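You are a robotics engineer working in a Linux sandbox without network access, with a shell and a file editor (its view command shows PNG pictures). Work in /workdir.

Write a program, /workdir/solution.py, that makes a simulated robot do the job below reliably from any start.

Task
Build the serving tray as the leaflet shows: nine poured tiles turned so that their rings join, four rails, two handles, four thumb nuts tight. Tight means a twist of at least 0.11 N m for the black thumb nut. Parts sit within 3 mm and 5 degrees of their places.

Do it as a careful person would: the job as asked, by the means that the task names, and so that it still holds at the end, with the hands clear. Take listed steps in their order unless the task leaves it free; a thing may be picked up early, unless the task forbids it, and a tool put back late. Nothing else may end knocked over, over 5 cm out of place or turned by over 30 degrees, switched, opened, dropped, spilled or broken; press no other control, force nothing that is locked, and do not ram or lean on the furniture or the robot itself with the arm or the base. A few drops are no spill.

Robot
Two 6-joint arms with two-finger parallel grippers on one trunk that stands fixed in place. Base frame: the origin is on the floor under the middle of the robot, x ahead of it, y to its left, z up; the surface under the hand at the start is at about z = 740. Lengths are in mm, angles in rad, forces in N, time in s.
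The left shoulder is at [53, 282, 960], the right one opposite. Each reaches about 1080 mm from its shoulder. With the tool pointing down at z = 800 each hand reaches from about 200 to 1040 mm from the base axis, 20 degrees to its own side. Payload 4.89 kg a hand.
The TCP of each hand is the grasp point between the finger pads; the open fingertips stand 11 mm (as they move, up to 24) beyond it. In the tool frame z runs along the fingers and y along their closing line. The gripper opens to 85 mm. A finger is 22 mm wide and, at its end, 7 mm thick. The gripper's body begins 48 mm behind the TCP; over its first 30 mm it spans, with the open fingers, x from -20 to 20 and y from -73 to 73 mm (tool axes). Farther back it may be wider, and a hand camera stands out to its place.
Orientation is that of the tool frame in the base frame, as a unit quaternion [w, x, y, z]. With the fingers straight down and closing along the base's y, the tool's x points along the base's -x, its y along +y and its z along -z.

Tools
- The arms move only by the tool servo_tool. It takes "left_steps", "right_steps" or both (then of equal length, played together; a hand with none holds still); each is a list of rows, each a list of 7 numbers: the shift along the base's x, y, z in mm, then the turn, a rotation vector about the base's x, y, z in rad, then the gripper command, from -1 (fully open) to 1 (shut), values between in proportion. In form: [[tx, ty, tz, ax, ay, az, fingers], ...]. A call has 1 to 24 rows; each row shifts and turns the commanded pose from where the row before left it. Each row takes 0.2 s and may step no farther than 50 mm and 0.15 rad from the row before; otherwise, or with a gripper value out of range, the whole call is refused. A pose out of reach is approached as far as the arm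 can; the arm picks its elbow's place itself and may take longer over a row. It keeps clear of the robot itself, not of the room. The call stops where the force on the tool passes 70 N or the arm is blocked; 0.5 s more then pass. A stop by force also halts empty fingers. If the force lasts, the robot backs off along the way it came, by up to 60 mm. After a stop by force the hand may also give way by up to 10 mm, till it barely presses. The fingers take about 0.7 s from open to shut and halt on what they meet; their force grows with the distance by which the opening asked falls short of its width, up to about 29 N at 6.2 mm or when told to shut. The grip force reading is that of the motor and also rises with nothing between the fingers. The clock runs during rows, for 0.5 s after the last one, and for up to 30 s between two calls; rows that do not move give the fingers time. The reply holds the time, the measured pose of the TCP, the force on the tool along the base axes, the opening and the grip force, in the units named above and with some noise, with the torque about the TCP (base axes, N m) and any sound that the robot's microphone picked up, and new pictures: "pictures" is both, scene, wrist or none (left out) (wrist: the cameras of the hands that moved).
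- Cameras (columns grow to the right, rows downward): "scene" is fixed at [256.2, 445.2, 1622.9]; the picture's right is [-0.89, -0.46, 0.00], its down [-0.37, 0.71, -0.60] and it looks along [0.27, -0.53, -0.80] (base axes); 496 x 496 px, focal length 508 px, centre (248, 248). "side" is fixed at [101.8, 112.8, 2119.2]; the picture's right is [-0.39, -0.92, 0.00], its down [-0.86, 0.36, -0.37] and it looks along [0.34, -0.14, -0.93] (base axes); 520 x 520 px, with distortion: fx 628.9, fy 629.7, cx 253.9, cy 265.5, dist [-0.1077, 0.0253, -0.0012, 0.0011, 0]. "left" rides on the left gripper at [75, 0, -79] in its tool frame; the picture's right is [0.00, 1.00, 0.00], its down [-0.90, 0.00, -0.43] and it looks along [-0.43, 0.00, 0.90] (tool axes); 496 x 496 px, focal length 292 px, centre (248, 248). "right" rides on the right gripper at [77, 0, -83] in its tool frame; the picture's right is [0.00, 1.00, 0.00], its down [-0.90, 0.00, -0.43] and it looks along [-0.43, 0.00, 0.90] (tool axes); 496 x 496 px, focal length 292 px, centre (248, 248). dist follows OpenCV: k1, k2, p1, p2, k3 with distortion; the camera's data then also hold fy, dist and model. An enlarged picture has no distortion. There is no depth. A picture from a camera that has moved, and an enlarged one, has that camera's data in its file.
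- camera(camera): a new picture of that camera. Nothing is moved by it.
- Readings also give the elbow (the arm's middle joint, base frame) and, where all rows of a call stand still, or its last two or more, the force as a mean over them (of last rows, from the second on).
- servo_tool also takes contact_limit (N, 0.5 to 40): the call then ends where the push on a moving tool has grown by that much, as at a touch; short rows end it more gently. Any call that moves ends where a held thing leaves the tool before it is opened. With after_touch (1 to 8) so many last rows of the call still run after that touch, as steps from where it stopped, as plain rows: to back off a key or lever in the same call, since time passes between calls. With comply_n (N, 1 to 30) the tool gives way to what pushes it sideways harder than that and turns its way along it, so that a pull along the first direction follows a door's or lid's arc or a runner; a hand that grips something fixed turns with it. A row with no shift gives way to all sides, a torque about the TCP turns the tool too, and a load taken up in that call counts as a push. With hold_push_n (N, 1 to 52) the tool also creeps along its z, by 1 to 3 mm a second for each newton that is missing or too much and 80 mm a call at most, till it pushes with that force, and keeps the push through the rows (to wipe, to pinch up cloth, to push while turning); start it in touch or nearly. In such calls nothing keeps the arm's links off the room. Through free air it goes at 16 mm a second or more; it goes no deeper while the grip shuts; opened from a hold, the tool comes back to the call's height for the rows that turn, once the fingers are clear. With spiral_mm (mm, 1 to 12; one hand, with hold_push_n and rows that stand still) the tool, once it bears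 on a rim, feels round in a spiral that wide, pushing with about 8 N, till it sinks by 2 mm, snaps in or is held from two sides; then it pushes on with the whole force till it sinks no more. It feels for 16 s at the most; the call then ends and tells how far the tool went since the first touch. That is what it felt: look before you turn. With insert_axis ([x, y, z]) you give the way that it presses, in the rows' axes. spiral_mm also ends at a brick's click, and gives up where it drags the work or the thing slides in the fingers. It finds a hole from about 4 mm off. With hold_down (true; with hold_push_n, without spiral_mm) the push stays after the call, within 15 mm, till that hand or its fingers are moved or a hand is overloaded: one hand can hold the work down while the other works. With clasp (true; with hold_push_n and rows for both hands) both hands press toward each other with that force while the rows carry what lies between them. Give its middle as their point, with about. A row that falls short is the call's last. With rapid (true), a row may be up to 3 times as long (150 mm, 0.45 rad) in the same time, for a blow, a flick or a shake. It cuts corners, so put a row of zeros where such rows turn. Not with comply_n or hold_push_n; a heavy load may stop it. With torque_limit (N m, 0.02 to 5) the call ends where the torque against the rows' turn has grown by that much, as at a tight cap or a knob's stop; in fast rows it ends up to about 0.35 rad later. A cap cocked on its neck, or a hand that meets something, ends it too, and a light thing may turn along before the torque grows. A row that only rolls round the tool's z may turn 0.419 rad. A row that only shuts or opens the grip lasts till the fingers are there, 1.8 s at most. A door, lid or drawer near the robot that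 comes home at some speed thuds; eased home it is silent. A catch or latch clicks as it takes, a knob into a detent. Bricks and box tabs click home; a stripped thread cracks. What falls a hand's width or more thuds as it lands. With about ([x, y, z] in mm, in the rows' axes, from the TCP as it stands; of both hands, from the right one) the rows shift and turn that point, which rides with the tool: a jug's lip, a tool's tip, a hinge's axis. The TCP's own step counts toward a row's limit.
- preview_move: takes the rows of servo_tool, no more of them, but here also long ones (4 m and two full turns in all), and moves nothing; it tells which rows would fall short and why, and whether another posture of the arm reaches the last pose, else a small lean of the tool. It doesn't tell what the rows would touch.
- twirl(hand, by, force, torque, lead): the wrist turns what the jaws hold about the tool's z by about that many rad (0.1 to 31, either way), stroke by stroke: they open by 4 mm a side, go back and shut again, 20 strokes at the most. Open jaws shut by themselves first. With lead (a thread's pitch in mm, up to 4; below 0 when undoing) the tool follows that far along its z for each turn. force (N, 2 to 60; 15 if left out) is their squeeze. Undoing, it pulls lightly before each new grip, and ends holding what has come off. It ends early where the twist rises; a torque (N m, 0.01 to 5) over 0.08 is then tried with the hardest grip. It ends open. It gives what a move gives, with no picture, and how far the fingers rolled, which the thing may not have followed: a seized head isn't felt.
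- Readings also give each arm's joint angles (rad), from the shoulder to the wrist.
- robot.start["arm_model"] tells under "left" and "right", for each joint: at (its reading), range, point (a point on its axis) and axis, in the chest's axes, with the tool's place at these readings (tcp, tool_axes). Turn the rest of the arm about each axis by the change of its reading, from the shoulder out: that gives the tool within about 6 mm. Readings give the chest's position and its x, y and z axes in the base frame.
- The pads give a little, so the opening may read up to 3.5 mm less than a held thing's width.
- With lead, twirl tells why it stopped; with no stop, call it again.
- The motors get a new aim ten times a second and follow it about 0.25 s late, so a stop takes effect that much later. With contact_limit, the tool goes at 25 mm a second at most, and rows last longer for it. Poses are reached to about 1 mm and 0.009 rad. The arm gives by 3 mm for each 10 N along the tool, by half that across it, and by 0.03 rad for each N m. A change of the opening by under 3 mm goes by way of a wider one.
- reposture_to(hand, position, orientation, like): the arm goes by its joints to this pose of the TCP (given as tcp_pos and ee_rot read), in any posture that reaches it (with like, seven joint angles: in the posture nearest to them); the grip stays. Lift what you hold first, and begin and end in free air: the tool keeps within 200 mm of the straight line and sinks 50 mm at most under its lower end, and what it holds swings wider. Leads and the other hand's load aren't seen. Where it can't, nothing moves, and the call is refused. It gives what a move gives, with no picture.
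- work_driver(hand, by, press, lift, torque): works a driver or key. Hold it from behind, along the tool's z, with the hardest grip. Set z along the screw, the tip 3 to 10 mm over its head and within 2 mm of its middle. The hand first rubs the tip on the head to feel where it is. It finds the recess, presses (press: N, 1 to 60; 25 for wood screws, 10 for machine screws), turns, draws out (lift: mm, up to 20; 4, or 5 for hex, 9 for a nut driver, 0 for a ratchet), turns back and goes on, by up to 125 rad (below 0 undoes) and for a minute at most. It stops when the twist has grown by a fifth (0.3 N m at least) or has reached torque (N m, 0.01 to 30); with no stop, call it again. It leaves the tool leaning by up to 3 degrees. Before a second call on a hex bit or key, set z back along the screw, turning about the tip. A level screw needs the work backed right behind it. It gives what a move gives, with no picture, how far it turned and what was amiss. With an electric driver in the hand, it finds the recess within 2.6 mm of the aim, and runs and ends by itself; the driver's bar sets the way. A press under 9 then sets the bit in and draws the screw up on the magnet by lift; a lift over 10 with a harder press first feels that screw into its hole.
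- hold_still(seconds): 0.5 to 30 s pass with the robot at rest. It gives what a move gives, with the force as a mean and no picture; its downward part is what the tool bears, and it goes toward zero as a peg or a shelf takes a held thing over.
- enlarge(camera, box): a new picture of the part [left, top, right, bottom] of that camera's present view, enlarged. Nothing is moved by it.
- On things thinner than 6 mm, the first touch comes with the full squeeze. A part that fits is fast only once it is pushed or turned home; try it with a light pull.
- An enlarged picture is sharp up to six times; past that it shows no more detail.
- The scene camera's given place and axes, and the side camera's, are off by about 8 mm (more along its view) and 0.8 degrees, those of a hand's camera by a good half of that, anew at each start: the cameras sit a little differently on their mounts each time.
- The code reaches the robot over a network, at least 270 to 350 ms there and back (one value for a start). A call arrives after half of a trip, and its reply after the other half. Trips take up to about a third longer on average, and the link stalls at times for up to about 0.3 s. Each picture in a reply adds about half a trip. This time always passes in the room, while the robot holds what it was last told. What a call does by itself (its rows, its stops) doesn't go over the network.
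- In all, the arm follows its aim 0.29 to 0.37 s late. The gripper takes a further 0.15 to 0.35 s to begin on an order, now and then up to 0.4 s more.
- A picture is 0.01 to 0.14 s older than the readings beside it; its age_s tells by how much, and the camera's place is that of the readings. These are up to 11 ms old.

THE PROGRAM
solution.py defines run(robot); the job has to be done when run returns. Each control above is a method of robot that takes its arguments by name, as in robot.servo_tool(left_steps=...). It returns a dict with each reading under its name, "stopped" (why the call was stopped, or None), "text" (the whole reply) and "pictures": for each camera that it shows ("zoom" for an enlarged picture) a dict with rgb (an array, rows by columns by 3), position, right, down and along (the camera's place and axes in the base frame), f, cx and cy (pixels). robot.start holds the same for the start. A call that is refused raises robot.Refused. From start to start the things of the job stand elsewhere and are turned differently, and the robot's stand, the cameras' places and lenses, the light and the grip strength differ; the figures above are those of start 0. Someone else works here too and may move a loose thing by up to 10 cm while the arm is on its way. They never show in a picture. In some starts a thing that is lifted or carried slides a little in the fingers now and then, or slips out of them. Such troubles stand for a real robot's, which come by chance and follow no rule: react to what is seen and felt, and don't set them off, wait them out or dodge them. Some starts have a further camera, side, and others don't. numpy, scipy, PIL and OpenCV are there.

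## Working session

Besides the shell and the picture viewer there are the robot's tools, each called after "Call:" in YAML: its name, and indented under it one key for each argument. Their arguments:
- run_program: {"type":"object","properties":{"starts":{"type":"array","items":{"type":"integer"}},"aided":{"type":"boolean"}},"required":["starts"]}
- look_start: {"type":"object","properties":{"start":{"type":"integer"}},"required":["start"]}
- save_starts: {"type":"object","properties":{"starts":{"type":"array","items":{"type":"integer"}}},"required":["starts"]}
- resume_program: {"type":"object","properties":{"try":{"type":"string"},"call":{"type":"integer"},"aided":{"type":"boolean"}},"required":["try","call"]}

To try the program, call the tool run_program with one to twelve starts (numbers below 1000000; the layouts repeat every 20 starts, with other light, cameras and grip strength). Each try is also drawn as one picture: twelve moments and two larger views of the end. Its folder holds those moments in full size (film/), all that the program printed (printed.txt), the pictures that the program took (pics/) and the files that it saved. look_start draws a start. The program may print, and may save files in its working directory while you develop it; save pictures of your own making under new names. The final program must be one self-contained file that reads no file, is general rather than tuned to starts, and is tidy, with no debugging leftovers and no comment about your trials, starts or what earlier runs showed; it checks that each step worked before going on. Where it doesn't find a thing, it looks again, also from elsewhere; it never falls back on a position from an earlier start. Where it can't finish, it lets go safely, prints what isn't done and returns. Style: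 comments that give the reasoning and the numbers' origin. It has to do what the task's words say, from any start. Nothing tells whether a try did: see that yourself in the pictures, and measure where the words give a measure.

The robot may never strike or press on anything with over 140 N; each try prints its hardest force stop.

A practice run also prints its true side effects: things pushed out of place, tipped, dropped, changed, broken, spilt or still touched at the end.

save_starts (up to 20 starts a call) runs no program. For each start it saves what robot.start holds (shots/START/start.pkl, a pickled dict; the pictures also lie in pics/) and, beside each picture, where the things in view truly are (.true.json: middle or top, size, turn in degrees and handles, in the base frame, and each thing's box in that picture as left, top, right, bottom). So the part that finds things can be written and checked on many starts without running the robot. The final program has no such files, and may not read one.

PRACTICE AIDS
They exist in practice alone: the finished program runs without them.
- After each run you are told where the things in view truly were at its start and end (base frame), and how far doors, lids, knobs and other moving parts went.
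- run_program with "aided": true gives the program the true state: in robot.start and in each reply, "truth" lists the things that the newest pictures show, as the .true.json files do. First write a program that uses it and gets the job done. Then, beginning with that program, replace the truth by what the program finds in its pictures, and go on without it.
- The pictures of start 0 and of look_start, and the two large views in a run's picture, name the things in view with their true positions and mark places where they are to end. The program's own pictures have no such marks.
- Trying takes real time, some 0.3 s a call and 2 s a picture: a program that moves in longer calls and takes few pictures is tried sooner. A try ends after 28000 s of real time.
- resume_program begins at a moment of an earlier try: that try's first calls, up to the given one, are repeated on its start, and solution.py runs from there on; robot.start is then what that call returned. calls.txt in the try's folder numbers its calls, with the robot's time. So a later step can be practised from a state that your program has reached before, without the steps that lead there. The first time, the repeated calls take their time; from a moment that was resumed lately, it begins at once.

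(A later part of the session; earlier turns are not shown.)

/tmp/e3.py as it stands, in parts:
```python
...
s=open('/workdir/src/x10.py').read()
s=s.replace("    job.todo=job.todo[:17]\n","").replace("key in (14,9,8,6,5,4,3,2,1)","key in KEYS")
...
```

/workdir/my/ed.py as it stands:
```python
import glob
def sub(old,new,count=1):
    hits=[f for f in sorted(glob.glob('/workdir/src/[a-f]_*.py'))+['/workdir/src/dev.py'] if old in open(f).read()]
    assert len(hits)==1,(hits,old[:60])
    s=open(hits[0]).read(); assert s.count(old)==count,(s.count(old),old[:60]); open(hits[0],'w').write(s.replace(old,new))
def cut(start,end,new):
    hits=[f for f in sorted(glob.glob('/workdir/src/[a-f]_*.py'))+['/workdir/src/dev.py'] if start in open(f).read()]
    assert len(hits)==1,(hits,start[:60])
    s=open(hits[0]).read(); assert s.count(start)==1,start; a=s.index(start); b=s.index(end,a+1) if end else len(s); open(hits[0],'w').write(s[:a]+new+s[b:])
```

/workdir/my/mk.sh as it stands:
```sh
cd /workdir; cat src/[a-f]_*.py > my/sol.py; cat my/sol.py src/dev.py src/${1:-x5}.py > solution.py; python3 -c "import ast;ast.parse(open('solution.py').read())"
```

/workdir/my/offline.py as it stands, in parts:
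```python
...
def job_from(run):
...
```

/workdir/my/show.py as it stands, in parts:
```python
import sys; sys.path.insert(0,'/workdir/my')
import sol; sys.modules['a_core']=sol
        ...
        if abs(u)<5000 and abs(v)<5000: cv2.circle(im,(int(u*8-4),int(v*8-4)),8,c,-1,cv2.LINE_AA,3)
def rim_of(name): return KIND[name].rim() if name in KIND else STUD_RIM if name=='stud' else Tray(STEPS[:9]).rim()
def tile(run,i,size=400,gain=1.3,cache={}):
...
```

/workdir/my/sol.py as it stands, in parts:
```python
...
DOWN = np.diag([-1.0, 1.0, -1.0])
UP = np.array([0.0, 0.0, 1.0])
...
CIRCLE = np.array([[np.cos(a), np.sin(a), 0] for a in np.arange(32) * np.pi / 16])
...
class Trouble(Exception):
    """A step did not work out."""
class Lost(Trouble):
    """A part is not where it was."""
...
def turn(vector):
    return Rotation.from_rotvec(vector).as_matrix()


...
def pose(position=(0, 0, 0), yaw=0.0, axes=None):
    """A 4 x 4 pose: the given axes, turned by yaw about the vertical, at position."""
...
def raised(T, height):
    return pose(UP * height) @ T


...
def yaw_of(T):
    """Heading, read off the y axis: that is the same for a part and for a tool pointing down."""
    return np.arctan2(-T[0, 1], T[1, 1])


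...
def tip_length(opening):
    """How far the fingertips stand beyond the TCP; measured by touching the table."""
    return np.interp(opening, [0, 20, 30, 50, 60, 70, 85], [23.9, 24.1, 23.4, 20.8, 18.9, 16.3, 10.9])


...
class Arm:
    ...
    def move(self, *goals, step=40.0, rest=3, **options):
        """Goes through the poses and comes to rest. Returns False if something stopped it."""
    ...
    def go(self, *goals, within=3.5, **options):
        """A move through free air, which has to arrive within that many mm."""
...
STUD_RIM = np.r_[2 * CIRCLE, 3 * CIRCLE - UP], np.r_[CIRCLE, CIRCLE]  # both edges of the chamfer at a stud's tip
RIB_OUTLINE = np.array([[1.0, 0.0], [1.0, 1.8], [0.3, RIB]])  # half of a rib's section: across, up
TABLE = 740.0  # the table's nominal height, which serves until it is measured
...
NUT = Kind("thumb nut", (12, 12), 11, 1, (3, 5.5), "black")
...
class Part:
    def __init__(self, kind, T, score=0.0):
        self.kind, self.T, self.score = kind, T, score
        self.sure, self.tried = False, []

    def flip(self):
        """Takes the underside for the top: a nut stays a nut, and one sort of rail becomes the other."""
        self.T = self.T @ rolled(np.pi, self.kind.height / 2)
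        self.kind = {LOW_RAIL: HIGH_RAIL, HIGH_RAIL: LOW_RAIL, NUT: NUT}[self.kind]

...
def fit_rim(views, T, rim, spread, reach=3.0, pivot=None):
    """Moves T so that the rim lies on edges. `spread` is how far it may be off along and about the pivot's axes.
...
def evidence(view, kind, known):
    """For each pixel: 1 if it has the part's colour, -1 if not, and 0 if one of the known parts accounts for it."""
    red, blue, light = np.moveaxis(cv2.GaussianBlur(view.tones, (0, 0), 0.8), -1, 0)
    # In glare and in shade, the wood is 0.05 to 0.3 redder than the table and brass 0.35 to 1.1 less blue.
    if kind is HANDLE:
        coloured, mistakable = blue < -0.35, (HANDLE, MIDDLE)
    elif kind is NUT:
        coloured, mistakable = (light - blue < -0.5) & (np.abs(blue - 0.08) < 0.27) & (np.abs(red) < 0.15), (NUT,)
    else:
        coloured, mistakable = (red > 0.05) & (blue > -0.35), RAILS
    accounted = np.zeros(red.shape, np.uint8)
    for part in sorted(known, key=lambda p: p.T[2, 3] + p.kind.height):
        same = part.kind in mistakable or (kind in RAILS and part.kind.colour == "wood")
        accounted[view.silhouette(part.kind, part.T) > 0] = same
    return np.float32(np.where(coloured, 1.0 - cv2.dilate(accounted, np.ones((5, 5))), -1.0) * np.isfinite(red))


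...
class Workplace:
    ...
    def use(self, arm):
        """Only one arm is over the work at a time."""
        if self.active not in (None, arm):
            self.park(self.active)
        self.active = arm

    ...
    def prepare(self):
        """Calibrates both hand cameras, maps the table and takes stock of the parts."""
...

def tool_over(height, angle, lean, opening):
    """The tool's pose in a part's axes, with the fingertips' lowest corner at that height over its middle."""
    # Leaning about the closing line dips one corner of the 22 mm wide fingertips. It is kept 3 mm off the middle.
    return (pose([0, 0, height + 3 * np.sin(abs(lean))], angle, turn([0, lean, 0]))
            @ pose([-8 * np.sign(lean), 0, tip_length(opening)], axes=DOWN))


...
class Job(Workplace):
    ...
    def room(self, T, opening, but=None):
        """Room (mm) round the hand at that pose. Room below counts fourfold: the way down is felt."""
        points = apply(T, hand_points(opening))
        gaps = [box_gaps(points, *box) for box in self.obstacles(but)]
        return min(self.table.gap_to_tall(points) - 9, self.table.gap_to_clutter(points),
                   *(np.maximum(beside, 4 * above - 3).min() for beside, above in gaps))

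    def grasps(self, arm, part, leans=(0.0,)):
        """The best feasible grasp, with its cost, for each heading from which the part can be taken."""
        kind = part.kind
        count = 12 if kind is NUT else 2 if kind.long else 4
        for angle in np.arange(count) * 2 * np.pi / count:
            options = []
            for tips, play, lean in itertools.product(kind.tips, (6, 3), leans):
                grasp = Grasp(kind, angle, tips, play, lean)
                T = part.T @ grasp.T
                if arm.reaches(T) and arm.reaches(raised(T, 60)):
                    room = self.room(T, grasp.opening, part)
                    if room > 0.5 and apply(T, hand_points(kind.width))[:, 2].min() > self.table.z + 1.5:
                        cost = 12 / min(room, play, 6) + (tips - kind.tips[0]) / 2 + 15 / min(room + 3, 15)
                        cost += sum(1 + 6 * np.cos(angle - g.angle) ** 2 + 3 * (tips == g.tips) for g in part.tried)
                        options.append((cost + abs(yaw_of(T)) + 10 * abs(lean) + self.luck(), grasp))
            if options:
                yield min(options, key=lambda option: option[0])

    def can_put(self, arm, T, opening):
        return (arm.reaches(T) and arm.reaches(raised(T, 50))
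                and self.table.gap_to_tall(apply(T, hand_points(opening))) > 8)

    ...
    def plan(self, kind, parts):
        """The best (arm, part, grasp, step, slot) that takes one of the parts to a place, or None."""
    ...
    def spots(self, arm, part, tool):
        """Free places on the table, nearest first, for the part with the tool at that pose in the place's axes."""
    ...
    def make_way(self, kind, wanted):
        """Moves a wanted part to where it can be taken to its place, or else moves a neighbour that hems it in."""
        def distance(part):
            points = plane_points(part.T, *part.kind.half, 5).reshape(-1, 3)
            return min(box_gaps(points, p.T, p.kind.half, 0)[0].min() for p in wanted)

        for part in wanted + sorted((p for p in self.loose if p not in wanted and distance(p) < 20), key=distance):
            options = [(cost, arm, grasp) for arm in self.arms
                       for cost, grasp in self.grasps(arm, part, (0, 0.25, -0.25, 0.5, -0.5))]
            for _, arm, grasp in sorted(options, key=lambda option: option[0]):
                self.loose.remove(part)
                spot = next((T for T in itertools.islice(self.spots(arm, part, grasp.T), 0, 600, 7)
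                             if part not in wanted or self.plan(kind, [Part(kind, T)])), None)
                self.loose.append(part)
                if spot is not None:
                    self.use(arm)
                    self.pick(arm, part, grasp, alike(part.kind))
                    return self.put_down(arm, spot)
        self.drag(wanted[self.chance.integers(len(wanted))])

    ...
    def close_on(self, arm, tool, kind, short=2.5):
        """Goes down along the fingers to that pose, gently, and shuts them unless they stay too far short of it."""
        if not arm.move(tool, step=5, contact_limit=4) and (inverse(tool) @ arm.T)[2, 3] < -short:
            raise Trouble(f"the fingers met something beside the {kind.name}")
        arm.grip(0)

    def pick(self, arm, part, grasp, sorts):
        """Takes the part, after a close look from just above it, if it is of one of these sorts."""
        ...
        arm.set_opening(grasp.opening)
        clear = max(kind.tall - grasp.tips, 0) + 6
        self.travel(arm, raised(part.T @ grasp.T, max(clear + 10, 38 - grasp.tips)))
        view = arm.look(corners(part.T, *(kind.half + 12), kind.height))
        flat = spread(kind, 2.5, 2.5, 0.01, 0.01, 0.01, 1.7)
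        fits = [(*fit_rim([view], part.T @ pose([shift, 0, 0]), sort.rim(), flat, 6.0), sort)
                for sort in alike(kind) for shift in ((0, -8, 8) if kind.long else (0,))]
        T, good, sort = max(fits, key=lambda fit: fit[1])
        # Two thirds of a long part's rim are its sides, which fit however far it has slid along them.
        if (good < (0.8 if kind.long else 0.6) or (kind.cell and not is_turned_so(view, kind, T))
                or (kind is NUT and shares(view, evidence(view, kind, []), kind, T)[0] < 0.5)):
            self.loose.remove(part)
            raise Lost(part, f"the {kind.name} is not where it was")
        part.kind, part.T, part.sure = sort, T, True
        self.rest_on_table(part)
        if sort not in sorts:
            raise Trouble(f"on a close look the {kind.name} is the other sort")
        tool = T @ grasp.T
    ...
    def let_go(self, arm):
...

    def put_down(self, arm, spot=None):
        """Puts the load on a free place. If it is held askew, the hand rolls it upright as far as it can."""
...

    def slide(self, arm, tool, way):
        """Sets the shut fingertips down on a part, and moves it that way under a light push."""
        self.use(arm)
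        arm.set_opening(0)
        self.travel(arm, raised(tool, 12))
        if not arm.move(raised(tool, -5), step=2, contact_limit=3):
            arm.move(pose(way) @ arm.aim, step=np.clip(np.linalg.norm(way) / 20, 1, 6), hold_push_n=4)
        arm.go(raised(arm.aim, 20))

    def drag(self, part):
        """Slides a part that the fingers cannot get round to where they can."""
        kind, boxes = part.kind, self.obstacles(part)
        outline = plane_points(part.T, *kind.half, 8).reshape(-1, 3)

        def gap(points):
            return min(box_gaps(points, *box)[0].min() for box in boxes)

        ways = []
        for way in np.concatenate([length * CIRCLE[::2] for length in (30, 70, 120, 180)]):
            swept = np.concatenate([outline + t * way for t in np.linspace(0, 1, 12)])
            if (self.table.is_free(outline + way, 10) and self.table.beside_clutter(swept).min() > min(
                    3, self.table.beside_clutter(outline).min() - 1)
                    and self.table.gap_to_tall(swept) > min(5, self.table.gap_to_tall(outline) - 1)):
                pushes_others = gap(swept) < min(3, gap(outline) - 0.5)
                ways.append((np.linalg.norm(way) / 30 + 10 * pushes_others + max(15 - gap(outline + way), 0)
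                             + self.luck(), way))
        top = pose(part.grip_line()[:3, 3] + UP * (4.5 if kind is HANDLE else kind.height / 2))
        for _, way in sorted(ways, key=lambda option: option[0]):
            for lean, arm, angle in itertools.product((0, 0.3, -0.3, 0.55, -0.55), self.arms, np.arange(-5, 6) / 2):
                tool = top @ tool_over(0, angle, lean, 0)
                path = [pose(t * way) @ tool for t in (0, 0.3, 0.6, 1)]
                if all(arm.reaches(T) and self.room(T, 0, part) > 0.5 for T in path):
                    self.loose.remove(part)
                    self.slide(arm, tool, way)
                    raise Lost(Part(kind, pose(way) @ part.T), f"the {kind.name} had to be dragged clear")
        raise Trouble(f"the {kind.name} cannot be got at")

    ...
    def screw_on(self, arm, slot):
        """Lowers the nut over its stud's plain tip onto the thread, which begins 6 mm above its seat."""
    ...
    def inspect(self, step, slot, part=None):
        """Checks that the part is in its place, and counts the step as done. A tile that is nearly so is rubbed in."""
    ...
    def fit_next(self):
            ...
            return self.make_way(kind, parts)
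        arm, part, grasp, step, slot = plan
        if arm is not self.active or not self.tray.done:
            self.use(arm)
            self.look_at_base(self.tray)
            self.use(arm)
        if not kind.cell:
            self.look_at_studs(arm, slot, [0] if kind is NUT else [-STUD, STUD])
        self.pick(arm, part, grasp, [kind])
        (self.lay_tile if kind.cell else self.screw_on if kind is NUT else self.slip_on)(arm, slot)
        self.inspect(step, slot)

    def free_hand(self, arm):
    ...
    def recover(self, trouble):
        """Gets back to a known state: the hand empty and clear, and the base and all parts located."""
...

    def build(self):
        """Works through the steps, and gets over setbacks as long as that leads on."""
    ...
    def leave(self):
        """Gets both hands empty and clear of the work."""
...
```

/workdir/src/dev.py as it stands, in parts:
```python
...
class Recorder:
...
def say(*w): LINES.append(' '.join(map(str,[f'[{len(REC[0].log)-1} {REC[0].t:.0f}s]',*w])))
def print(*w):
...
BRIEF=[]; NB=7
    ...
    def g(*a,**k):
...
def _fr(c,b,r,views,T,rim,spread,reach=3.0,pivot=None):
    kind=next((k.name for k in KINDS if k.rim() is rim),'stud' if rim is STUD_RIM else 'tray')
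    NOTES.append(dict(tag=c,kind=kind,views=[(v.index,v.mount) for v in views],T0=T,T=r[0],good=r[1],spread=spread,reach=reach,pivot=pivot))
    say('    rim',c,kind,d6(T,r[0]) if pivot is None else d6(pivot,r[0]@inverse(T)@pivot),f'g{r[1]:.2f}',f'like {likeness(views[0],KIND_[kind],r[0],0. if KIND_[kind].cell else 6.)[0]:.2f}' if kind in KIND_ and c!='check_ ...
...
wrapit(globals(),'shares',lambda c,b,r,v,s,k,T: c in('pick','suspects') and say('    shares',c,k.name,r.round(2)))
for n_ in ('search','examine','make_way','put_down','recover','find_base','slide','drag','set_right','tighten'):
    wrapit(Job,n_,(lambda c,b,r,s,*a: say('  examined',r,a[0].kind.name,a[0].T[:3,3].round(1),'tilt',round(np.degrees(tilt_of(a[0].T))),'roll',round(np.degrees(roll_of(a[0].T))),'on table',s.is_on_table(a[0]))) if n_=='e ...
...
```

```bash
cd /workdir && cat > /tmp/e4.py <<'EOF'
import sys; sys.path.insert(0,'/workdir/my')
from ed import *
sub('''RIB_OUTLINE = np.array''','''NUT_UNDERSIDE = np.r_[11.4 * CIRCLE, 3.45 * CIRCLE] + 11 * UP, np.r_[CIRCLE, CIRCLE]  # the rim of an upturned nut
RIB_OUTLINE = np.array''')
sub('''        self.sure, self.tried = False, []
''','''        self.sure, self.upturned, self.tried = False, False, []
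''')
sub('''"""Takes the underside for the top: a nut stays a nut, and one sort of rail becomes the other."""''',
'''"""Takes the underside for the top: a nut's outline stays, and one sort of rail becomes the other."""''')
sub('''        # Two thirds of a long part's rim are its sides, which fit however far it has slid along them.
        if (good < (0.8 if kind.long else 0.6) or''','''        if kind is NUT:
            # Only its top has a countersink round the bore.
            under = fit_rim([view], part.T, NUT_UNDERSIDE, flat, 6.0)
            part.upturned = under[1] > good + 0.15
            T, good = under if part.upturned else (T, good)
        # Two thirds of a long part's rim are its sides, which fit however far it has slid along them.
        if (good < (0.8 if kind.long else 0.6 if kind.cell else 0.5) or''')
sub('''        self.pick(arm, part, grasp, [kind])
''','''        self.pick(arm, part, grasp, [kind])
        if part.upturned:
            return self.turn_over(arm)
''')
sub('''    def slide(self, arm, tool, way):''','''    def turn_over(self, arm):
        """Turns the nut in the fingers the right way up, in two strokes: onto its rim, and on past its balance."""
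        def tool(height, lean):
            return pose(UP * height, axes=turn([0, lean, 0])) @ pose(UP * tip_length(NUT.width), axes=DOWN)

        # About its closing line the hand can lean 1.15 rad with the camera uppermost. The other way, at 0.38 rad,
        # a corner of the fingertips comes within 2 mm of the table while their middle is at that of the nut.
        part, back = arm.load, -0.38
        spot = next((T for T in self.spots(arm, part, tool(12, 1.15))
                     if all(self.can_put(arm, T @ tool(6, lean), 36) and self.room(T @ tool(6, lean), 36) > 3
                            for lean in (back, 0, 0.6))), None)
        if spot is None:
            raise Trouble("there is no room to turn the thumb nut over")
        arm.held = pose(arm.held[:3, 3], axes=DOWN)
        self.put_down(arm, spot)
        self.loose.remove(part)
        for before, after, lean in ((6.2, 12, 1.15), (12, 10, 0.8)):
            arm.go(raised(arm.aim, 16), spot @ tool(before + 16, back), step=10)
            self.close_on(arm, spot @ tool(before, back), NUT)
            if abs(arm.width - NUT.width) > 3:
                break
            arm.go(raised(arm.aim, 16), spot @ tool(after + 12, lean), step=10)
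            arm.move(spot @ tool(after - 2, lean), step=2, contact_limit=3)
            self.let_go(arm)
        else:
            arm.go(raised(arm.aim, 30), spot @ tool(60, 0))
        raise Lost(Part(NUT, spot), "the thumb nut lay upside down and had to be turned")

    def slide(self, arm, tool, way):''')
sub('''        count = 12 if kind is NUT else 2 if kind.long else 4
''','''        count = 12 * min(len(leans), 3) if kind is NUT else 2 if kind.long else 4
''')
sub('''self.grasps(arm, part, (0, 0.25, -0.25, 0.5, -0.5))]''','''self.grasps(arm, part, LEANS)]''')
sub('''itertools.product((0, 0.3, -0.3, 0.55, -0.55), self.arms, np.arange(-5, 6) / 2):''','''itertools.product(LEANS, self.arms, np.arange(-11, 12) / 4):''')
sub('''for length in (30, 70, 120, 180)]):''','''for length in (30, 70, 120, 180, 250)]):''')
sub('''def tool_over(height, angle, lean, opening):''','''# The hand works upright, and leans only to get at a part in a corner, with its body away from wall and leaflet.
LEANS = (0, 0.25, -0.25, 0.5, -0.5, 0.75, -0.75)


def tool_over(height, angle, lean, opening):''')
sub("""'drag','set_right','tighten'):""","""'drag','set_right','tighten','turn_over'):""")
sub("""'stud' if rim is STUD_RIM else 'tray')""","""'stud' if rim is STUD_RIM else 'under' if rim is NUT_UNDERSIDE else 'tray')""")
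EOF
python3 /tmp/e4.py && sed -i "s/else STUD_RIM if name=='stud'/else NUT_UNDERSIDE if name=='under' else STUD_RIM if name=='stud'/" my/show.py && cat > src/x11.py <<'EOF'
# dev: upturned nuts
def experiment(robot):
    job=Job(robot); job.prepare(); job.todo=job.todo[9:]
    for nut in sorted([p for p in job.loose if p.kind is NUT],key=lambda p:p.T[0,3])[:3]:
        try:
            arm,part,grasp,_,_=job.plan(NUT,[nut])
            job.use(arm); job.pick(arm,part,grasp,[NUT]); job.turn_over(arm)
        except Trouble as t:
            print('prep',t); job.recover(t)
    plain=Job.turn_over; n=[0]
    def turn_over(s,arm):
        n[0]+=1
        if n[0]!=2: return plain(s,arm)
        L=sys._getframe(1).f_locals
        say('SCREW UPTURNED'); BRIEF.append('<upturned>')
        NUT.rim=lambda: NUT_UNDERSIDE
        try: s.screw_on(arm,L['slot']); s.inspect(L['step'],L['slot'])
        finally: del NUT.rim
    Job.turn_over=turn_over
    job.build(); job.leave()
NB=20
EOF
sh my/mk.sh x11; awk 'length>120 {print FILENAME": "FNR}' src/[a-f]_*.py
cat > /tmp/t6.py <<'EOF'
import sys; sys.path.insert(0,'/workdir/my')
from offline import *
import time
for run in ('021_start85','021_start79','021_start30','021_start80'):
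    job=job_from(run); job.loose=[p for p in job.loose if not p.kind.cell]
    def tool(height, lean): return pose(UP * height, axes=turn([0, lean, 0])) @ pose(UP * tip_length(NUT.width), axes=DOWN)
    for part in [p for p in job.loose if p.kind is NUT]:
        t=time.time(); plan=job.plan(NUT,[part])
        if not plan:
            print('no plan',[(round(c,1),np.degrees(yaw_of(part.T@g.T)).round()) for a in job.arms for c,g in job.grasps(a,part,LEANS)],time.time()-t); continue
        arm=plan[0]; job.loose.remove(part)
        spot = next((T for T in job.spots(arm, part, tool(12, 1.15)) if all(job.can_put(arm, T @ tool(6, lean), 36) and job.room(T @ tool(6, lean), 36) > 3 for lean in (-.38, 0, 0.6))), None)
        job.loose.append(part)
        print(run,arm.name,part.T[:2,3].round(),spot[:2,3].round(),np.degrees(yaw_of(spot)).round(),round(time.time()-t,1))
EOF
python3 /tmp/t6.py
```

```text
021_start85 right [ 628. -341.] [ 598. -341.] 56.0 0.2
021_start85 right [ 929. -371.] [ 839. -251.] 108.0 0.2
021_start85 left [672. 367.] [552. 277.] -94.0 0.4
no plan [(14.4, -39.0), (12.5, -29.0)] 0.38039398193359375
no plan [(9.0, -56.0), (9.4, -46.0), (11.4, -36.0), (12.7, 104.0), (12.5, 114.0), (12.7, 124.0), (12.8, 134.0), (13.3, 144.0), (28.1, -86.0), (12.4, -76.0), (9.4, -66.0)] 0.9522438049316406
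021_start79 left [883. 453.] [523. 393.] 139.0 0.5
021_start79 left [ 577. -126.] [ 577. -126.] 63.0 0.3
021_start79 right [ 829. -124.] [ 769. -124.] 121.0 0.2
021_start30 left [931. 391.] [781. 211.] -104.0 0.2
021_start30 left [908. 439.] [788. 229.] -117.0 0.3
021_start30 right [ 927. -218.] [ 747. -158.] 90.0 0.3
no plan [(14.0, 21.0), (11.2, 31.0), (9.1, 41.0), (8.9, 51.0), (9.1, 61.0), (9.2, 71.0), (9.4, 81.0), (13.3, -149.0), (12.9, -139.0), (12.7, -129.0), (12.6, -119.0), (12.4, -109.0), (12.2, -99.0)] 0.49256420135498047
021_start80 left [781. 194.] [451. 194.] -97.0 0.7
021_start80 left [688. 242.] [658. 242.] 11.0 0.2
021_start80 right [ 779. -356.] [ 719. -296.] -63.0 0.2
021_start80 right [ 888. -381.] [ 708. -351.] -36.0 0.2
```

Call:
run_program:
  starts: [85,86,87,88,89,90]

```text
start 85: the program ran to its end; ended at 6497 s after 781 calls; force stops 0; side effects: none; picture: runs/022_start85/film.png
truly, at the start (base frame, mm): 
truly, at the end (base frame, mm): studded base middle [701.0, 27.0, 762.0], turned -94.0 degrees; gold tile middle [703.0, -292.0, 745.0], turned 89.0 degrees; teal tile middle [452.0, -147.0, 745.0], turned -158.0 degrees; teal tile middle [687.0, -211.0, 745.0], turned 37.0 degrees; teal tile middle [551.0, -157.0, 745.0], turned 156.0 degrees; teal tile middle [778.0, -154.0, 745.0], turned 129.0 degrees; blue tile middle [807.0, -294.0, 745.0], turned 124.0 degrees; blue tile middle [659.0, -124.0, 745.0], turned 82.0 degrees; blue tile middle [559.0, -327.0, 745.0], turned -15.0 degrees; blue tile middle [926.0, -224.0, 745.0], turned 121.0 degrees; walnut rail middle [610.0, 33.0, 761.0], turned 86.0 degrees; walnut rail middle [792.0, 21.0, 761.0], turned -94.0 degrees; walnut rail middle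 [707.0, 118.0, 761.0], turned 176.0 degrees; walnut rail middle [696.0, -64.0, 761.0], turned 176.0 degrees; gold handle middle [707.0, 118.0, 788.0], turned 176.0 degrees; gold handle middle [695.0, -64.0, 789.0], turned -4.0 degrees
left to do: 3 | [86] prep thumb nut lay upside down and had to be turned [120] prep thumb nut lay upside down and had to be turned [154] prep thumb nut lay upside down and had to be turned [326] thumb nut lay upside down and had to be turned. <upturned> [387] thumb nut does not get tight. [413] thumb nut does not get tight. [439] thumb nut does not get tight. [465] thumb nut does not get tight. [491] thumb nut does not get tight. [517] thumb nut does not get tight. [543] thumb nut does not get tight. [569] thumb nut does not get tight. [595] thumb nut does not get tight. [621] thumb nut does not get tight. [647] thumb nut does not get tight. [673] thumb nut does not get tight. [699] thumb nut does not get tight. [725] thumb nut does not get tight. [751] thumb nut does not get tight. [777] thumb nut does not get tight.

start 86: the program ran to its end; ended at 3074 s after 765 calls; force stops 0; side effects: none; picture: runs/022_start86/film.png
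truly, at the start (base frame, mm): 
truly, at the end (base frame, mm): studded base middle [578.0, 30.0, 762.0], turned 92.0 degrees; gold tile middle [729.0, -343.0, 745.0], turned 25.0 degrees; teal tile middle [618.0, -133.0, 745.0], turned 18.0 degrees; teal tile middle [789.0, -92.0, 745.0], turned 15.0 degrees; teal tile middle [539.0, -239.0, 745.0], turned -7.0 degrees; teal tile middle [714.0, -205.0, 745.0], turned 116.0 degrees; blue tile middle [844.0, -306.0, 745.0], turned -11.0 degrees; blue tile middle [715.0, -93.0, 745.0], turned 92.0 degrees; blue tile middle [629.0, -242.0, 745.0], turned -112.0 degrees; blue tile middle [991.0, -223.0, 745.0], turned 43.0 degrees; walnut rail middle [487.0, 27.0, 761.0], turned 92.0 degrees; walnut rail middle [669.0, 34.0, 761.0], turned -88.0 degrees; walnut rail middle [575.0, 122.0, 761.0], turned -178.0 degrees; walnut rail middle [581.0, -61.0, 761.0], turned -178.0 degrees; gold handle middle [574.0, 121.0, 789.0], turned -178.0 degrees; gold handle middle [581.0, -60.0, 788.0], turned -178.0 degrees
left to do: 3 | [86] prep thumb nut lay upside down and had to be turned [119] prep thumb nut lay upside down and had to be turned [152] prep thumb nut lay upside down and had to be turned [311] thumb nut lay upside down and had to be turned. <upturned> [371] thumb nut does not get tight. [397] thumb nut does not get tight. [423] thumb nut does not get tight. [449] thumb nut does not get tight. [475] thumb nut does not get tight. [501] thumb nut does not get tight. [527] thumb nut does not get tight. [553] thumb nut does not get tight. [579] thumb nut does not get tight. [605] thumb nut does not get tight. [631] thumb nut does not get tight. [657] thumb nut does not get tight. [683] thumb nut does not get tight.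 [709] thumb nut does not get tight. [735] thumb nut does not get tight. [761] thumb nut does not get tight.

start 87: the program ran to its end; ended at 353 s after 128 calls; force stops 0; side effects: none; picture: runs/022_start87/film.png
truly, at the start (base frame, mm): 
truly, at the end (base frame, mm): 
left to do: 10 | [84] prep thumb nut lay upside down and had to be turned [117] prep thumb nut lay upside down and had to be turned EXC TypeError('cannot unpack non-iterable NoneType object')

start 88: the program ran to its end; ended at 3827 s after 808 calls; force stops 0; side effects: none; picture: runs/022_start88/film.png
truly, at the start (base frame, mm): 
truly, at the end (base frame, mm): studded base middle [606.0, -67.0, 762.0], turned -92.0 degrees; gold tile middle [379.0, -253.0, 745.0], turned -9.0 degrees; teal tile middle [420.0, -45.0, 745.0], turned 173.0 degrees; teal tile middle [686.0, -402.0, 745.0], turned -80.0 degrees; teal tile middle [362.0, -367.0, 745.0], turned -140.0 degrees; teal tile middle [453.0, -140.0, 745.0], turned -83.0 degrees; blue tile middle [538.0, -348.0, 745.0], turned 23.0 degrees; blue tile middle [460.0, -448.0, 745.0], turned 89.0 degrees; blue tile middle [467.0, -224.0, 745.0], turned 162.0 degrees; blue tile middle [636.0, -293.0, 745.0], turned 69.0 degrees; walnut rail middle [697.0, -69.0, 761.0], turned -92.0 degrees; walnut rail middle [515.0, -64.0, 761.0], turned -92.0 degrees; walnut rail middle [609.0, 25.0, 761.0], turned 178.0 degrees; walnut rail middle [604.0, -158.0, 761.0], turned 178.0 degrees; gold handle middle [609.0, 25.0, 789.0], turned 178.0 degrees; gold handle middle [604.0, -158.0, 788.0], turned -2.0 degrees
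left to do: 3 | [85] prep thumb nut lay upside down and had to be turned [119] prep thumb nut lay upside down and had to be turned [155] prep thumb nut lay upside down and had to be turned [340] thumb nut lay upside down and had to be turned. <upturned> [414] thumb nut does not get tight. [440] thumb nut does not get tight. [466] thumb nut does not get tight. [492] thumb nut does not get tight. [518] thumb nut does not get tight. [544] thumb nut does not get tight. [570] thumb nut does not get tight. [596] thumb nut does not get tight. [622] thumb nut does not get tight. [648] thumb nut does not get tight. [674] thumb nut does not get tight. [700] thumb nut does not get tight. [726] thumb nut does not get tight. [752] thumb nut does not get tight. [778] thumb nut does not get tight. [804] thumb nut does not get tight.

start 89: the program ran to its end; ended at 1914 s after 635 calls; force stops 0; side effects: none; picture: runs/022_start89/film.png
truly, at the start (base frame, mm): 
truly, at the end (base frame, mm): studded base middle [601.0, 47.0, 762.0], turned -93.0 degrees; gold tile middle [548.0, -324.0, 745.0], turned -30.0 degrees; teal tile middle [429.0, -13.0, 745.0], turned 145.0 degrees; teal tile middle [804.0, -304.0, 745.0], turned 62.0 degrees; teal tile middle [374.0, -284.0, 745.0], turned 90.0 degrees; teal tile middle [547.0, -124.0, 745.0], turned 82.0 degrees; blue tile middle [358.0, -141.0, 745.0], turned -5.0 degrees; blue tile middle [637.0, -171.0, 745.0], turned 36.0 degrees; blue tile middle [456.0, -108.0, 745.0], turned -24.0 degrees; blue tile middle [681.0, -275.0, 745.0], turned 82.0 degrees; walnut rail middle [510.0, 52.0, 761.0], turned -93.0 degrees; walnut rail middle [692.0, 42.0, 761.0], turned 87.0 degrees; walnut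 rail middle [607.0, 138.0, 761.0], turned 177.0 degrees; walnut rail middle [596.0, -44.0, 761.0], turned 177.0 degrees; gold handle middle [607.0, 139.0, 788.0], turned 177.0 degrees; gold handle middle [597.0, -43.0, 789.0], turned -3.0 degrees
left to do: 3 | [64] prep thumb nut moved [98] prep thumb nut lay upside down and had to be turned [132] prep thumb nut lay upside down and had to be turned [317] DROP [337] fingers missed thumb nut. [379] no thumb nut is to be found. [400] fingers missed thumb nut. <upturned> [437] thumb nut does not get tight. [451] fingers missed thumb nut. [462] thumb nut cannot be got at. [465] thumb nut cannot be got at. [471] fingers missed thumb nut. [497] thumb nut does not get tight. [512] thumb nut had to be dragged clear. [527] fingers missed thumb nut. [553] thumb nut does not get tight. [579] thumb nut does not get tight. [605] thumb nut does not get tight. [631] thumb nut does not get tight.

start 90: the program ran to its end; ended at 2477 s after 662 calls; force stops 0; side effects: none; picture: runs/022_start90/film.png
truly, at the start (base frame, mm): 
truly, at the end (base frame, mm): studded base middle [542.0, 152.0, 762.0], turned -69.0 degrees; gold tile middle [972.0, -294.0, 745.0], turned 93.0 degrees; teal tile middle [694.0, -59.0, 745.0], turned 68.0 degrees; teal tile middle [853.0, -100.0, 745.0], turned 178.0 degrees; teal tile middle [552.0, -228.0, 745.0], turned -109.0 degrees; teal tile middle [866.0, -193.0, 745.0], turned 41.0 degrees; blue tile middle [740.0, -245.0, 745.0], turned 1.0 degrees; blue tile middle [464.0, -33.0, 745.0], turned -2.0 degrees; blue tile middle [720.0, -135.0, 745.0], turned -97.0 degrees; blue tile middle [774.0, 54.0, 745.0], turned -51.0 degrees; walnut rail middle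 [627.0, 185.0, 761.0], turned 111.0 degrees; walnut rail middle [457.0, 120.0, 761.0], turned 111.0 degrees; walnut rail middle [509.0, 238.0, 761.0], turned -159.0 degrees; walnut rail middle [574.0, 67.0, 761.0], turned -159.0 degrees; gold handle middle [509.0, 238.0, 788.0], turned -159.0 degrees; gold handle middle [575.0, 67.0, 788.0], turned -159.0 degrees
left to do: 4 | [91] prep thumb nut lay upside down and had to be turned [126] prep thumb nut lay upside down and had to be turned [160] prep thumb nut lay upside down and had to be turned [174] fingers missed thumb nut. [352] thumb nut lay upside down and had to be turned. <upturned> [395] thumb nut does not get tight. [409] fingers missed thumb nut. [435] thumb nut does not get tight. [449] fingers missed thumb nut. [475] thumb nut does not get tight. [501] thumb nut does not get tight. [527] thumb nut does not get tight. [553] thumb nut does not get tight. [567] fingers missed thumb nut. [581] fingers missed thumb nut. [597] fingers missed thumb nut. [610] thumb nut cannot be got at. [617] fingers missed thumb nut. [644] thumb nut does not get tight. [658] fingers missed thumb nut.
```

```bash
cd /workdir; for s in 85 86 87 88 89 90; do echo == $s; grep -E "TURN_OVER|move turn_over|examined|rim pick (under|thumb)|SET_RIGHT|missed|UPTURNED|get tight|DRAG|left the tool" runs/022_start$s/dev.txt | sed -E 's/ [0-9]+s\]/]/; s/  +/ /g; s/\[[-0-9. ]+\] \[[-0-9. ]+\] g/g/; s/STOP ow.*off/STOP/' | cut -c1-110 | awk '/UPTURNED/{n=1} n{n++} n<7' | grep -v "rim pick thumb" ; done
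```

```text
== 85
[66] rim pick under g0.50 
[69] TURN_OVER
[78] move turn_over STOP [1.2 0.6 1.8] F [ 0.3 -0.2 0.3] M [-0.02 -0.03 -0.02] w 23.9
[84] move turn_over STOP [-0.2 -1. 2. ] F [ 0.1 -0.1 0. ] M [-0.01 0.03 -0.01] w 23.7
[97] examined True thumb nut [ 628. -313.8 740.3] tilt 0 roll 0 on table True
[100] rim pick under g0.56 
[103] TURN_OVER
[112] move turn_over STOP [ 0.1 -0.9 3. ] F [0.4 0.2 0.2] M [0. 0.04 0. ] w 23.6
[118] move turn_over STOP [-0. -0.4 3.2] F [-0.1 0.5 0.8] M [ 0.02 -0.01 0. ] w 23.3
[131] examined True thumb nut [792.5 333.6 740.3] tilt 0 roll 0 on table True
[134] rim pick under g0.50 
[137] TURN_OVER
[146] move turn_over STOP [-0.1 -0.1 1.6] F [-0.9 0. 1.4] M [-0.03 0.01 -0.02] w 23.1
[152] move turn_over free off [ 0.4 -0.4 2.1] F [-0.35 -0.43 2.94] M [-0.08 0.01 0.05] w 23.3
[165] examined True thumb nut [ 809.7 -222.8 740.3] tilt 0 roll 0 on table True
[306] rim pick under g0.78 
[309] TURN_OVER
[318] move turn_over STOP [0. 0.1 1.3] F [-0.71 -0.55 2.27] M [-0.02 0. 0.03] w 24.0
[324] move turn_over STOP [-0.2 -1.1 1.9] F [-1.74 0.09 4.48] M [ 0.01 -0.01 0.01] w 23.3
[337] examined True thumb nut [ 838.9 -222.9 740.3] tilt 0 roll 0 on table True
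[341] rim pick under g0.58 
[365] rim pick under g0.84 
[368] SCREW UPTURNED
[387] ** Setback: the thumb nut does not get tight.
[398] examined True thumb nut [612.1 -53.1 774.2] tilt 12 roll 12 on table False
[413] ** Setback: the thumb nut does not get tight.
[424] examined True thumb nut [612.7 -52.6 774.3] tilt 12 roll 12 on table False
== 86
[66] rim pick under g0.44 
[69] TURN_OVER
[78] move turn_over STOP [ 0.9 -0.4 1. ] F [ 0.61 -0.09 2.98] M [-0.03 0.01 0.01] w 23.9
[84] move turn_over STOP [-0.1 -0.6 1.2] F [-0.24 -0.35 2.54] M [ 0.01 0. -0.02] w 23.5
[97] examined True thumb nut [ 547.8 -310.5 740.4] tilt 0 roll 0 on table True
[99] rim pick under g0.48 
[102] TURN_OVER
[111] move turn_over STOP [-0. 0. 1.6] F [-0.28 0.72 3.23] M [ 0.02 0. -0.02] w 24.1
[117] move turn_over STOP [-0.5 0.6 1.2] F [-0.69 0.02 1.78] M [0. 0.01 0.01] w 23.4
[130] examined True thumb nut [708.5 87.9 740.4] tilt 0 roll 0 on table True
[132] rim pick under g0.47 
[135] TURN_OVER
[144] move turn_over STOP [ 0. -0.4 3.1] F [0. 0. 0.3] M [-0.02 -0.01 -0.01] w 23.5
[150] move turn_over STOP [-0.5 0.2 2.8] F [-0.5 0.4 0.4] M [ 0.05 -0.01 0.03] w 23.5
[163] examined True thumb nut [744.1 30.9 740.4] tilt 0 roll 0 on table True
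[291] rim pick under g0.78 
[294] TURN_OVER
[303] move turn_over STOP [ 0.7 -0.9 1. ] F [-0.13 -0.66 2.53] M [ 0.02 -0.01 0. ] w 23.4
[309] move turn_over STOP [-0.3 -0.5 1.3] F [-0.2 0.2 0.1] M [0. 0.01 0.02] w 22.7
[322] examined True thumb nut [708.9 87.2 740.4] tilt 0 roll 0 on table True
[326] rim pick under g0.45 
[350] rim pick under g0.86 
[353] SCREW UPTURNED
[371] ** Setback: the thumb nut does not get tight.
[382] examined True thumb nut [649.1 -53.6 773.8] tilt 13 roll 13 on table False
[397] ** Setback: the thumb nut does not get tight.
[408] examined True thumb nut [650.4 -53.8 774.2] tilt 13 roll 13 on table False
== 87
[64] rim pick under g0.50 
[67] TURN_OVER
[76] move turn_over STOP [ 0.2 -0.3 2.1] F [-1.2 0.4 0.1] M [-0.01 0.03 0.04] w 23.5
[82] move turn_over STOP [-0.3 -0.5 1. ] F [ 0.3 -0.94 1.35] M [ 0. 0.01 -0.03] w 23.2
[95] examined True thumb nut [ 647.5 -212.6 740.4] tilt 0 roll 0 on table True
[97] rim pick under g0.45 
[100] TURN_OVER
[109] move turn_over STOP [0.4 0.3 1.3] F [-0.2 0.5 1.4] M [-0.03 -0.07 -0.03] w 23.0
[115] move turn_over STOP [0.5 0.5 1.6] F [ 0. -0.3 0.2] M [0.01 0.01 0.03] w 23.4
[128] examined True thumb nut [ 711.8 -234.1 740.4] tilt 0 roll 0 on table True
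== 88
[65] rim pick under g0.41 
[68] TURN_OVER
[77] move turn_over STOP [1.2 0.3 1.9] F [-0.7 -0.5 1. ] M [0.03 0.01 0. ] w 23.2
[83] move turn_over free off [-0.1 0.1 0.8] F [-0.02 0.07 0.03] M [-0.01 0. 0.01] w 23.2
[96] examined True thumb nut [704. 233.5 740.5] tilt 0 roll 0 on table True
[99] rim pick under g0.53 
[102] TURN_OVER
[111] move turn_over STOP [1.5 0. 2.8] F [-0.5 0.3 0.9] M [0.01 0. 0.05] w 24.2
[117] move turn_over STOP [-0.3 0.9 3.4] F [-1.1 0.5 -0.4] M [ 0. -0.03 0. ] w 23.2
[130] examined True thumb nut [ 614.5 -412.7 740.5] tilt 0 roll 0 on table True
[133] rim pick under g0.44 
[136] TURN_OVER
[147] move turn_over STOP [-0.7 0.2 1.7] F [ 0.35 -0.81 1.71] M [-0.01 0. 0.01] w 24.0
[153] move turn_over STOP [-0.2 -0. 2.7] F [-0.2 -0.8 0.1] M [ 0.02 -0.02 -0.02] w 23.2
[166] examined True thumb nut [460.2 24.8 740.5] tilt 0 roll 0 on table True
[320] rim pick under g0.78 
[323] TURN_OVER
[332] move turn_over STOP [0.3 0.6 1.3] F [ 0.84 -0.58 2.05] M [-0.01 -0.04 -0.03] w 23.6
[338] move turn_over STOP [-0.4 -0.3 2. ] F [1.1 0.7 0.4] M [-0.01 -0.01 0.01] w 23.6
[351] examined True thumb nut [458.7 24.5 740.5] tilt 0 roll 0 on table True
[355] rim pick under g0.45 
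[388] rim pick under g0.81 
[391] SCREW UPTURNED
[414] ** Setback: the thumb nut does not get tight.
[425] examined True thumb nut [ 691.5 -162. 774.7] tilt 14 roll 14 on table False
[440] ** Setback: the thumb nut does not get tight.
[451] examined True thumb nut [ 692.6 -161.5 774.7] tilt 16 roll 16 on table False
== 89
[64] rim pick under g0.00 
[75] examined True thumb nut [ 691.5 -112.1 740.1] tilt 0 roll 0 on table True
[78] rim pick under g0.45 
[81] TURN_OVER
[90] move turn_over STOP [ 1.4 -0.5 1.3] F [1.1 0.6 0.4] M [ 0.03 -0.01 -0.02] w 23.4
[96] move turn_over STOP [ 0.5 -0.2 14.5] F [0.1 0.2 0.3] M [-0.04 0.03 -0.02] w 0.1
[109] examined True thumb nut [476.1 322.5 740.1] tilt 0 roll 0 on table True
[112] rim pick under g0.30 
[115] TURN_OVER
[124] move turn_over STOP [ 0.4 -0.1 1.8] F [-0.7 -0.4 1. ] M [-0.01 0. -0.02] w 23.3
[130] move turn_over STOP [-0.2 -0.3 1.4] F [ 0.4 0.6 -0.5] M [-0.02 -0.02 -0.04] w 23.1
[143] examined True thumb nut [ 613.6 -279.2 740.1] tilt 0 roll 0 on table True
[282] rim pick under g0.44 
[306] rim pick under g0.77 
[309] TURN_OVER
[317] move go STOP [ 2.2 18.6 6.9] F [-0.2 -0.9 -0.4] M [-0.01 0.05 0.05] w 0.0
[317] ** Setback: the left arm was stopped (stopped in row 8 (left hand): the held thing left the tool; the co
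[334] examined True thumb nut [485.4 323.1 742.4] tilt 66 roll 66 on table False
[334] SET_RIGHT
[337] ** Setback: the fingers missed the thumb nut.
[348] examined False thumb nut [479. 327.7 741.5] tilt 70 roll 70 on table False
[373] examined False thumb nut [ 502.8 -425.3 790.7] tilt 20 roll 20 on table False
[397] examined True thumb nut [479.6 328.6 743. ] tilt 70 roll 70 on table False
[397] SET_RIGHT
[400] ** Setback: the fingers missed the thumb nut.
[411] examined True thumb nut [469.8 339.7 740.1] tilt 0 roll 0 on table True
[415] rim pick under g0.88 
[418] SCREW UPTURNED
[437] ** Setback: the thumb nut does not get tight.
[448] examined True thumb nut [527.9 127.1 775.8] tilt 68 roll 68 on table False
[448] SET_RIGHT
[451] ** Setback: the fingers missed the thumb nut.
== 90
[71] rim pick under g0.52 
[74] TURN_OVER
[83] move turn_over STOP [ 0.4 -0.8 3. ] F [-0.8 -0.4 -0.1] M [ 0.03 -0.02 0.01] w 23.7
[89] move turn_over STOP [-1.5 -0.6 1.2] F [-0.72 -0.4 2.99] M [0.05 0.04 0.03] w 23.1
[102] examined True thumb nut [761.9 224.8 742.6] tilt 62 roll 62 on table False
[105] rim pick under g0.34 
[108] TURN_OVER
[118] move turn_over STOP [-0.5 0.4 3.5] F [-2.3 1.2 4.1] M [-0.29 -0.15 -0.12] w 23.0
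[124] move turn_over free off [-0.4 0.5 1.3] F [0.21 0.13 2.24] M [ 0.05 0.06 -0.01] w 23.3
[137] examined True thumb nut [779.4 -99.9 740.1] tilt 0 roll 0 on table True
[140] rim pick under g0.45 
[143] TURN_OVER
[152] move turn_over STOP [-1.3 -1.4 2.4] F [-0.6 -2.1 0.1] M [-0.01 -0.01 -0.01] w 23.2
[158] move turn_over free off [-0.9 -0.3 0.9] F [-0.2 -0.05 0.41] M [ 0.04 0. -0.02] w 23.4
[171] examined True thumb nut [722.2 181.3 740.1] tilt 0 roll 0 on table True
[171] SET_RIGHT
[174] ** Setback: the fingers missed the thumb nut.
[185] examined True thumb nut [752.3 232.4 740.1] tilt 0 roll 0 on table True
[332] rim pick under g0.81 
[335] TURN_OVER
[344] move turn_over STOP [ 0.8 -1. 1.4] F [-1.83 0.39 3.21] M [-0.04 0.01 -0.03] w 23.9
[350] move turn_over STOP [-0.2 -0.2 1.5] F [-1.46 0.63 1.41] M [-0.02 0. 0.01] w 23.0
[363] examined True thumb nut [723.1 183.6 740.1] tilt 0 roll 0 on table True
[367] rim pick under g0.78 
[370] SCREW UPTURNED
[395] ** Setback: the thumb nut does not get tight.
[406] examined True thumb nut [637.4 238. 776.6] tilt 60 roll 60 on table False
[406] SET_RIGHT
[409] ** Setback: the fingers missed the thumb nut.
```

```bash
cd /workdir && python3 my/show.py 3 400 022_start89:330,332,334,407,409,411 022_start90:98,100,102; grep -E "body|rim examine" runs/022_start89/dev.txt runs/022_start90/dev.txt | cut -c15-190 | head -40
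```

```text
89/dev.txt:[75 196s]     body thumb nut [ 691.1 -111.5  751. ] roll 167 pitch -12 [[0.99, 0.01, 0.05], [0.98, 0.02, 0.07], [0.97, 0.03, 0.04]]
89/dev.txt:[75 196s]     rim examine thumb nut [-0.1 -2.4  1. ] [-17.    0.6   0. ] g0.72 like 0.93
89/dev.txt:[75 196s]     rim examine thumb nut [-0.5  0.9  0.5] [ 0.1 -0.4 -0.5] g0.74 like 0.93
89/dev.txt:[109 294s]     body thumb nut [474.1 322.8 750.4] roll 160 pitch 8 [[0.88, 0.12, 0.0], [0.87, 0.13, 0.01], [0.9, 0.1, 0.01]]
89/dev.txt:[109 294s]     rim examine thumb nut [-0.2 -1.2  1.4] [-8.6 -0.8  0. ] g0.41 like 0.93
89/dev.txt:[109 294s]     rim examine thumb nut [-0.3  0.1  1.2] [-3.3 -8.9 -0.7] g0.39 like 0.92
89/dev.txt:[143 392s]     body thumb nut [ 613.3 -278.1  750.7] roll 171 pitch 8 [[0.99, 0.01, 0.05], [0.97, 0.03, 0.06], [0.97, 0.03, 0.04]]
89/dev.txt:[143 392s]     rim examine thumb nut [ 0.4 -1.   1.2] [-3.5  0.7  0.4] g0.38 like 0.93
89/dev.txt:[143 392s]     rim examine thumb nut [0.5 0.6 1.4] [-1.9 -9.4 -0.6] g0.36 like 0.93
89/dev.txt:[334 990s]     body thumb nut [478.7 330.5 746.9] roll 114 pitch 4 [[0.91, 0.09, 0.02], [0.74, 0.26, 0.06], [0.87, 0.13, 0.01]]
89/dev.txt:[334 990s]     rim examine thumb nut [-0.2  0.4  1.6] [-2.4 -8.2  0. ] g0.40 like 0.92
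89/dev.txt:[348 1033s]     body thumb nut [473.8 336.6 745.2] roll 111 pitch -16 [[0.92, 0.08, 0.03], [0.41, 0.59, 0.05], [0.86, 0.14, 0.08]]
89/dev.txt:[373 1109s]     body thumb nut [ 502.8 -425.3  790.7] roll -6 pitch -19 [[1.0, 0.0, 0.84], [1.0, 0.0, 0.72], [0.99, 0.01, 0.75]]
89/dev.txt:[397 1180s]     body thumb nut [473.  336.6 746.7] roll 110 pitch 6 [[0.9, 0.1, 0.04], [0.69, 0.31, 0.09], [0.88, 0.12, 0.03]]
89/dev.txt:[397 1180s]     rim examine thumb nut [0.1 0.3 1.9] [ -4.  -11.1  -0.7] g0.41 like 0.93
89/dev.txt:[411 1224s]     body thumb nut [467.8 339.9 749.8] roll 158 pitch 0 [[0.88, 0.12, 0.01], [0.67, 0.33, 0.01], [0.89, 0.11, 0.01]]
89/dev.txt:[411 1224s]     rim examine thumb nut [-0.6 -1.2  2.3] [-9.1  0.2 -0.3] g0.43 like 0.92
89/dev.txt:[411 1224s]     rim examine thumb nut [-0.6  0.3  2. ] [-4.  -7.7 -0.3] g0.42 like 0.92
89/dev.txt:[448 1317s]     body thumb nut [527.9 127.1 775.8] roll -68 pitch 3 [[0.9, 0.1, 0.03], [0.74, 0.26, 0.09], [0.87, 0.13, 0.06]]
89/dev.txt:[448 1317s]     rim examine thumb nut [-1.2  0.8  0.9] [-0.2  8.1 -0.6] g0.36 like 0.55
89/dev.txt:[462 1359s]     body thumb nut [518.8 139.5 780.3] roll 113 pitch 23 [[0.9, 0.1, 0.05], [0.69, 0.31, 0.09], [0.84, 0.16, 0.03]]
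89/dev.txt:[462 1359s]     rim examine thumb nut [-0.1  0.4  1.3] [-3.4 -8.1 -0.5] g0.35 like 0.56
89/dev.txt:[482 1462s]     body thumb nut [517.8 137.8 774.4] roll -14 pitch 4 [[0.93, 0.07, 0.01], [0.84, 0.16, 0.02], [0.8, 0.2, 0.02]]
89/dev.txt:[482 1462s]     rim examine thumb nut [ 0.5 -0.8  0.8] [-3.1 -3.3 -0.4] g0.35 like 0.56
89/dev.txt:[482 1462s]     rim examine thumb nut [0.8 1.1 0.1] [  1.  -10.3   0.5] g0.35 like 0.55
89/dev.txt:[508 1549s]     body thumb nut [515.3 142.5 780.8] roll 113 pitch -19 [[0.89, 0.11, 0.05], [0.78, 0.22, 0.09], [0.84, 0.16, 0.03]]
89/dev.txt:[508 1549s]     rim examine thumb nut [0.7 0.8 0.4] [ -0.8 -12.6   0.4] g0.35 like 0.58
89/dev.txt:[523 1596s]     body thumb nut [516.  143.3 779.8] roll -127 pitch -43 [[0.91, 0.09, 0.04], [0.67, 0.33, 0.07], [0.85, 0.15, 0.08]]
89/dev.txt:[523 1596s]     rim examine thumb nut [0.2 1.1 2. ] [  0.6 -12.4   0. ] g0.36 like 0.56
89/dev.txt:[538 1644s]     body thumb nut [515.5 144.5 784.6] roll 172 pitch 11 [[0.95, 0.05, 0.03], [0.89, 0.11, 0.02], [0.93, 0.07, 0.04]]
89/dev.txt:[538 1644s]     rim examine thumb nut [ 0.8 -0.9  0.5] [ -4.3 -13.1  -0.6] g0.35 like 0.53
89/dev.txt:[538 1644s]     rim examine thumb nut [-0.7  0.3  0.1] [-1.8  9.6 -0.7] g0.36 like 0.56
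89/dev.txt:[564 1711s]     body thumb nut [516.8 144.2 784.3] roll -176 pitch -13 [[0.95, 0.05, 0.04], [0.88, 0.12, 0.05], [0.92, 0.08, 0.05]]
89/dev.txt:[564 1711s]     rim examine thumb nut [-0.2 -0.1  0.8] [ 1.4  3.  -0. ] g0.35 like 0.54
89/dev.txt:[564 1711s]     rim examine thumb nut [ 0.3 -0.1  0.4] [-5.7 -4.6 -0.6] g0.36 like 0.54
89/dev.txt:[590 1779s]     body thumb nut [516.6 144.1 783.9] roll 170 pitch 5 [[0.95, 0.05, 0.04], [0.88, 0.12, 0.04], [0.94, 0.06, 0.05]]
89/dev.txt:[590 1779s]     rim examine thumb nut [0.1 0.3 1.4] [ 2.8 -0.6  1.1] g0.33 like 0.56
89/dev.txt:[590 1779s]     rim examine thumb nut [0.8 0.3 0.6] [-3.5 -8.5  0.1] g0.35 like 0.54
89/dev.txt:[616 1859s]     body thumb nut [515.7 144.4 784.7] roll 167 pitch 4 [[0.96, 0.04, 0.03], [0.89, 0.11, 0.05], [0.93, 0.07, 0.05]]
89/dev.txt:[616 1859s]     rim examine thumb nut [0.4 0.2 1.3] [ 1.7 -3.9  0.1] g0.32 like 0.55
```

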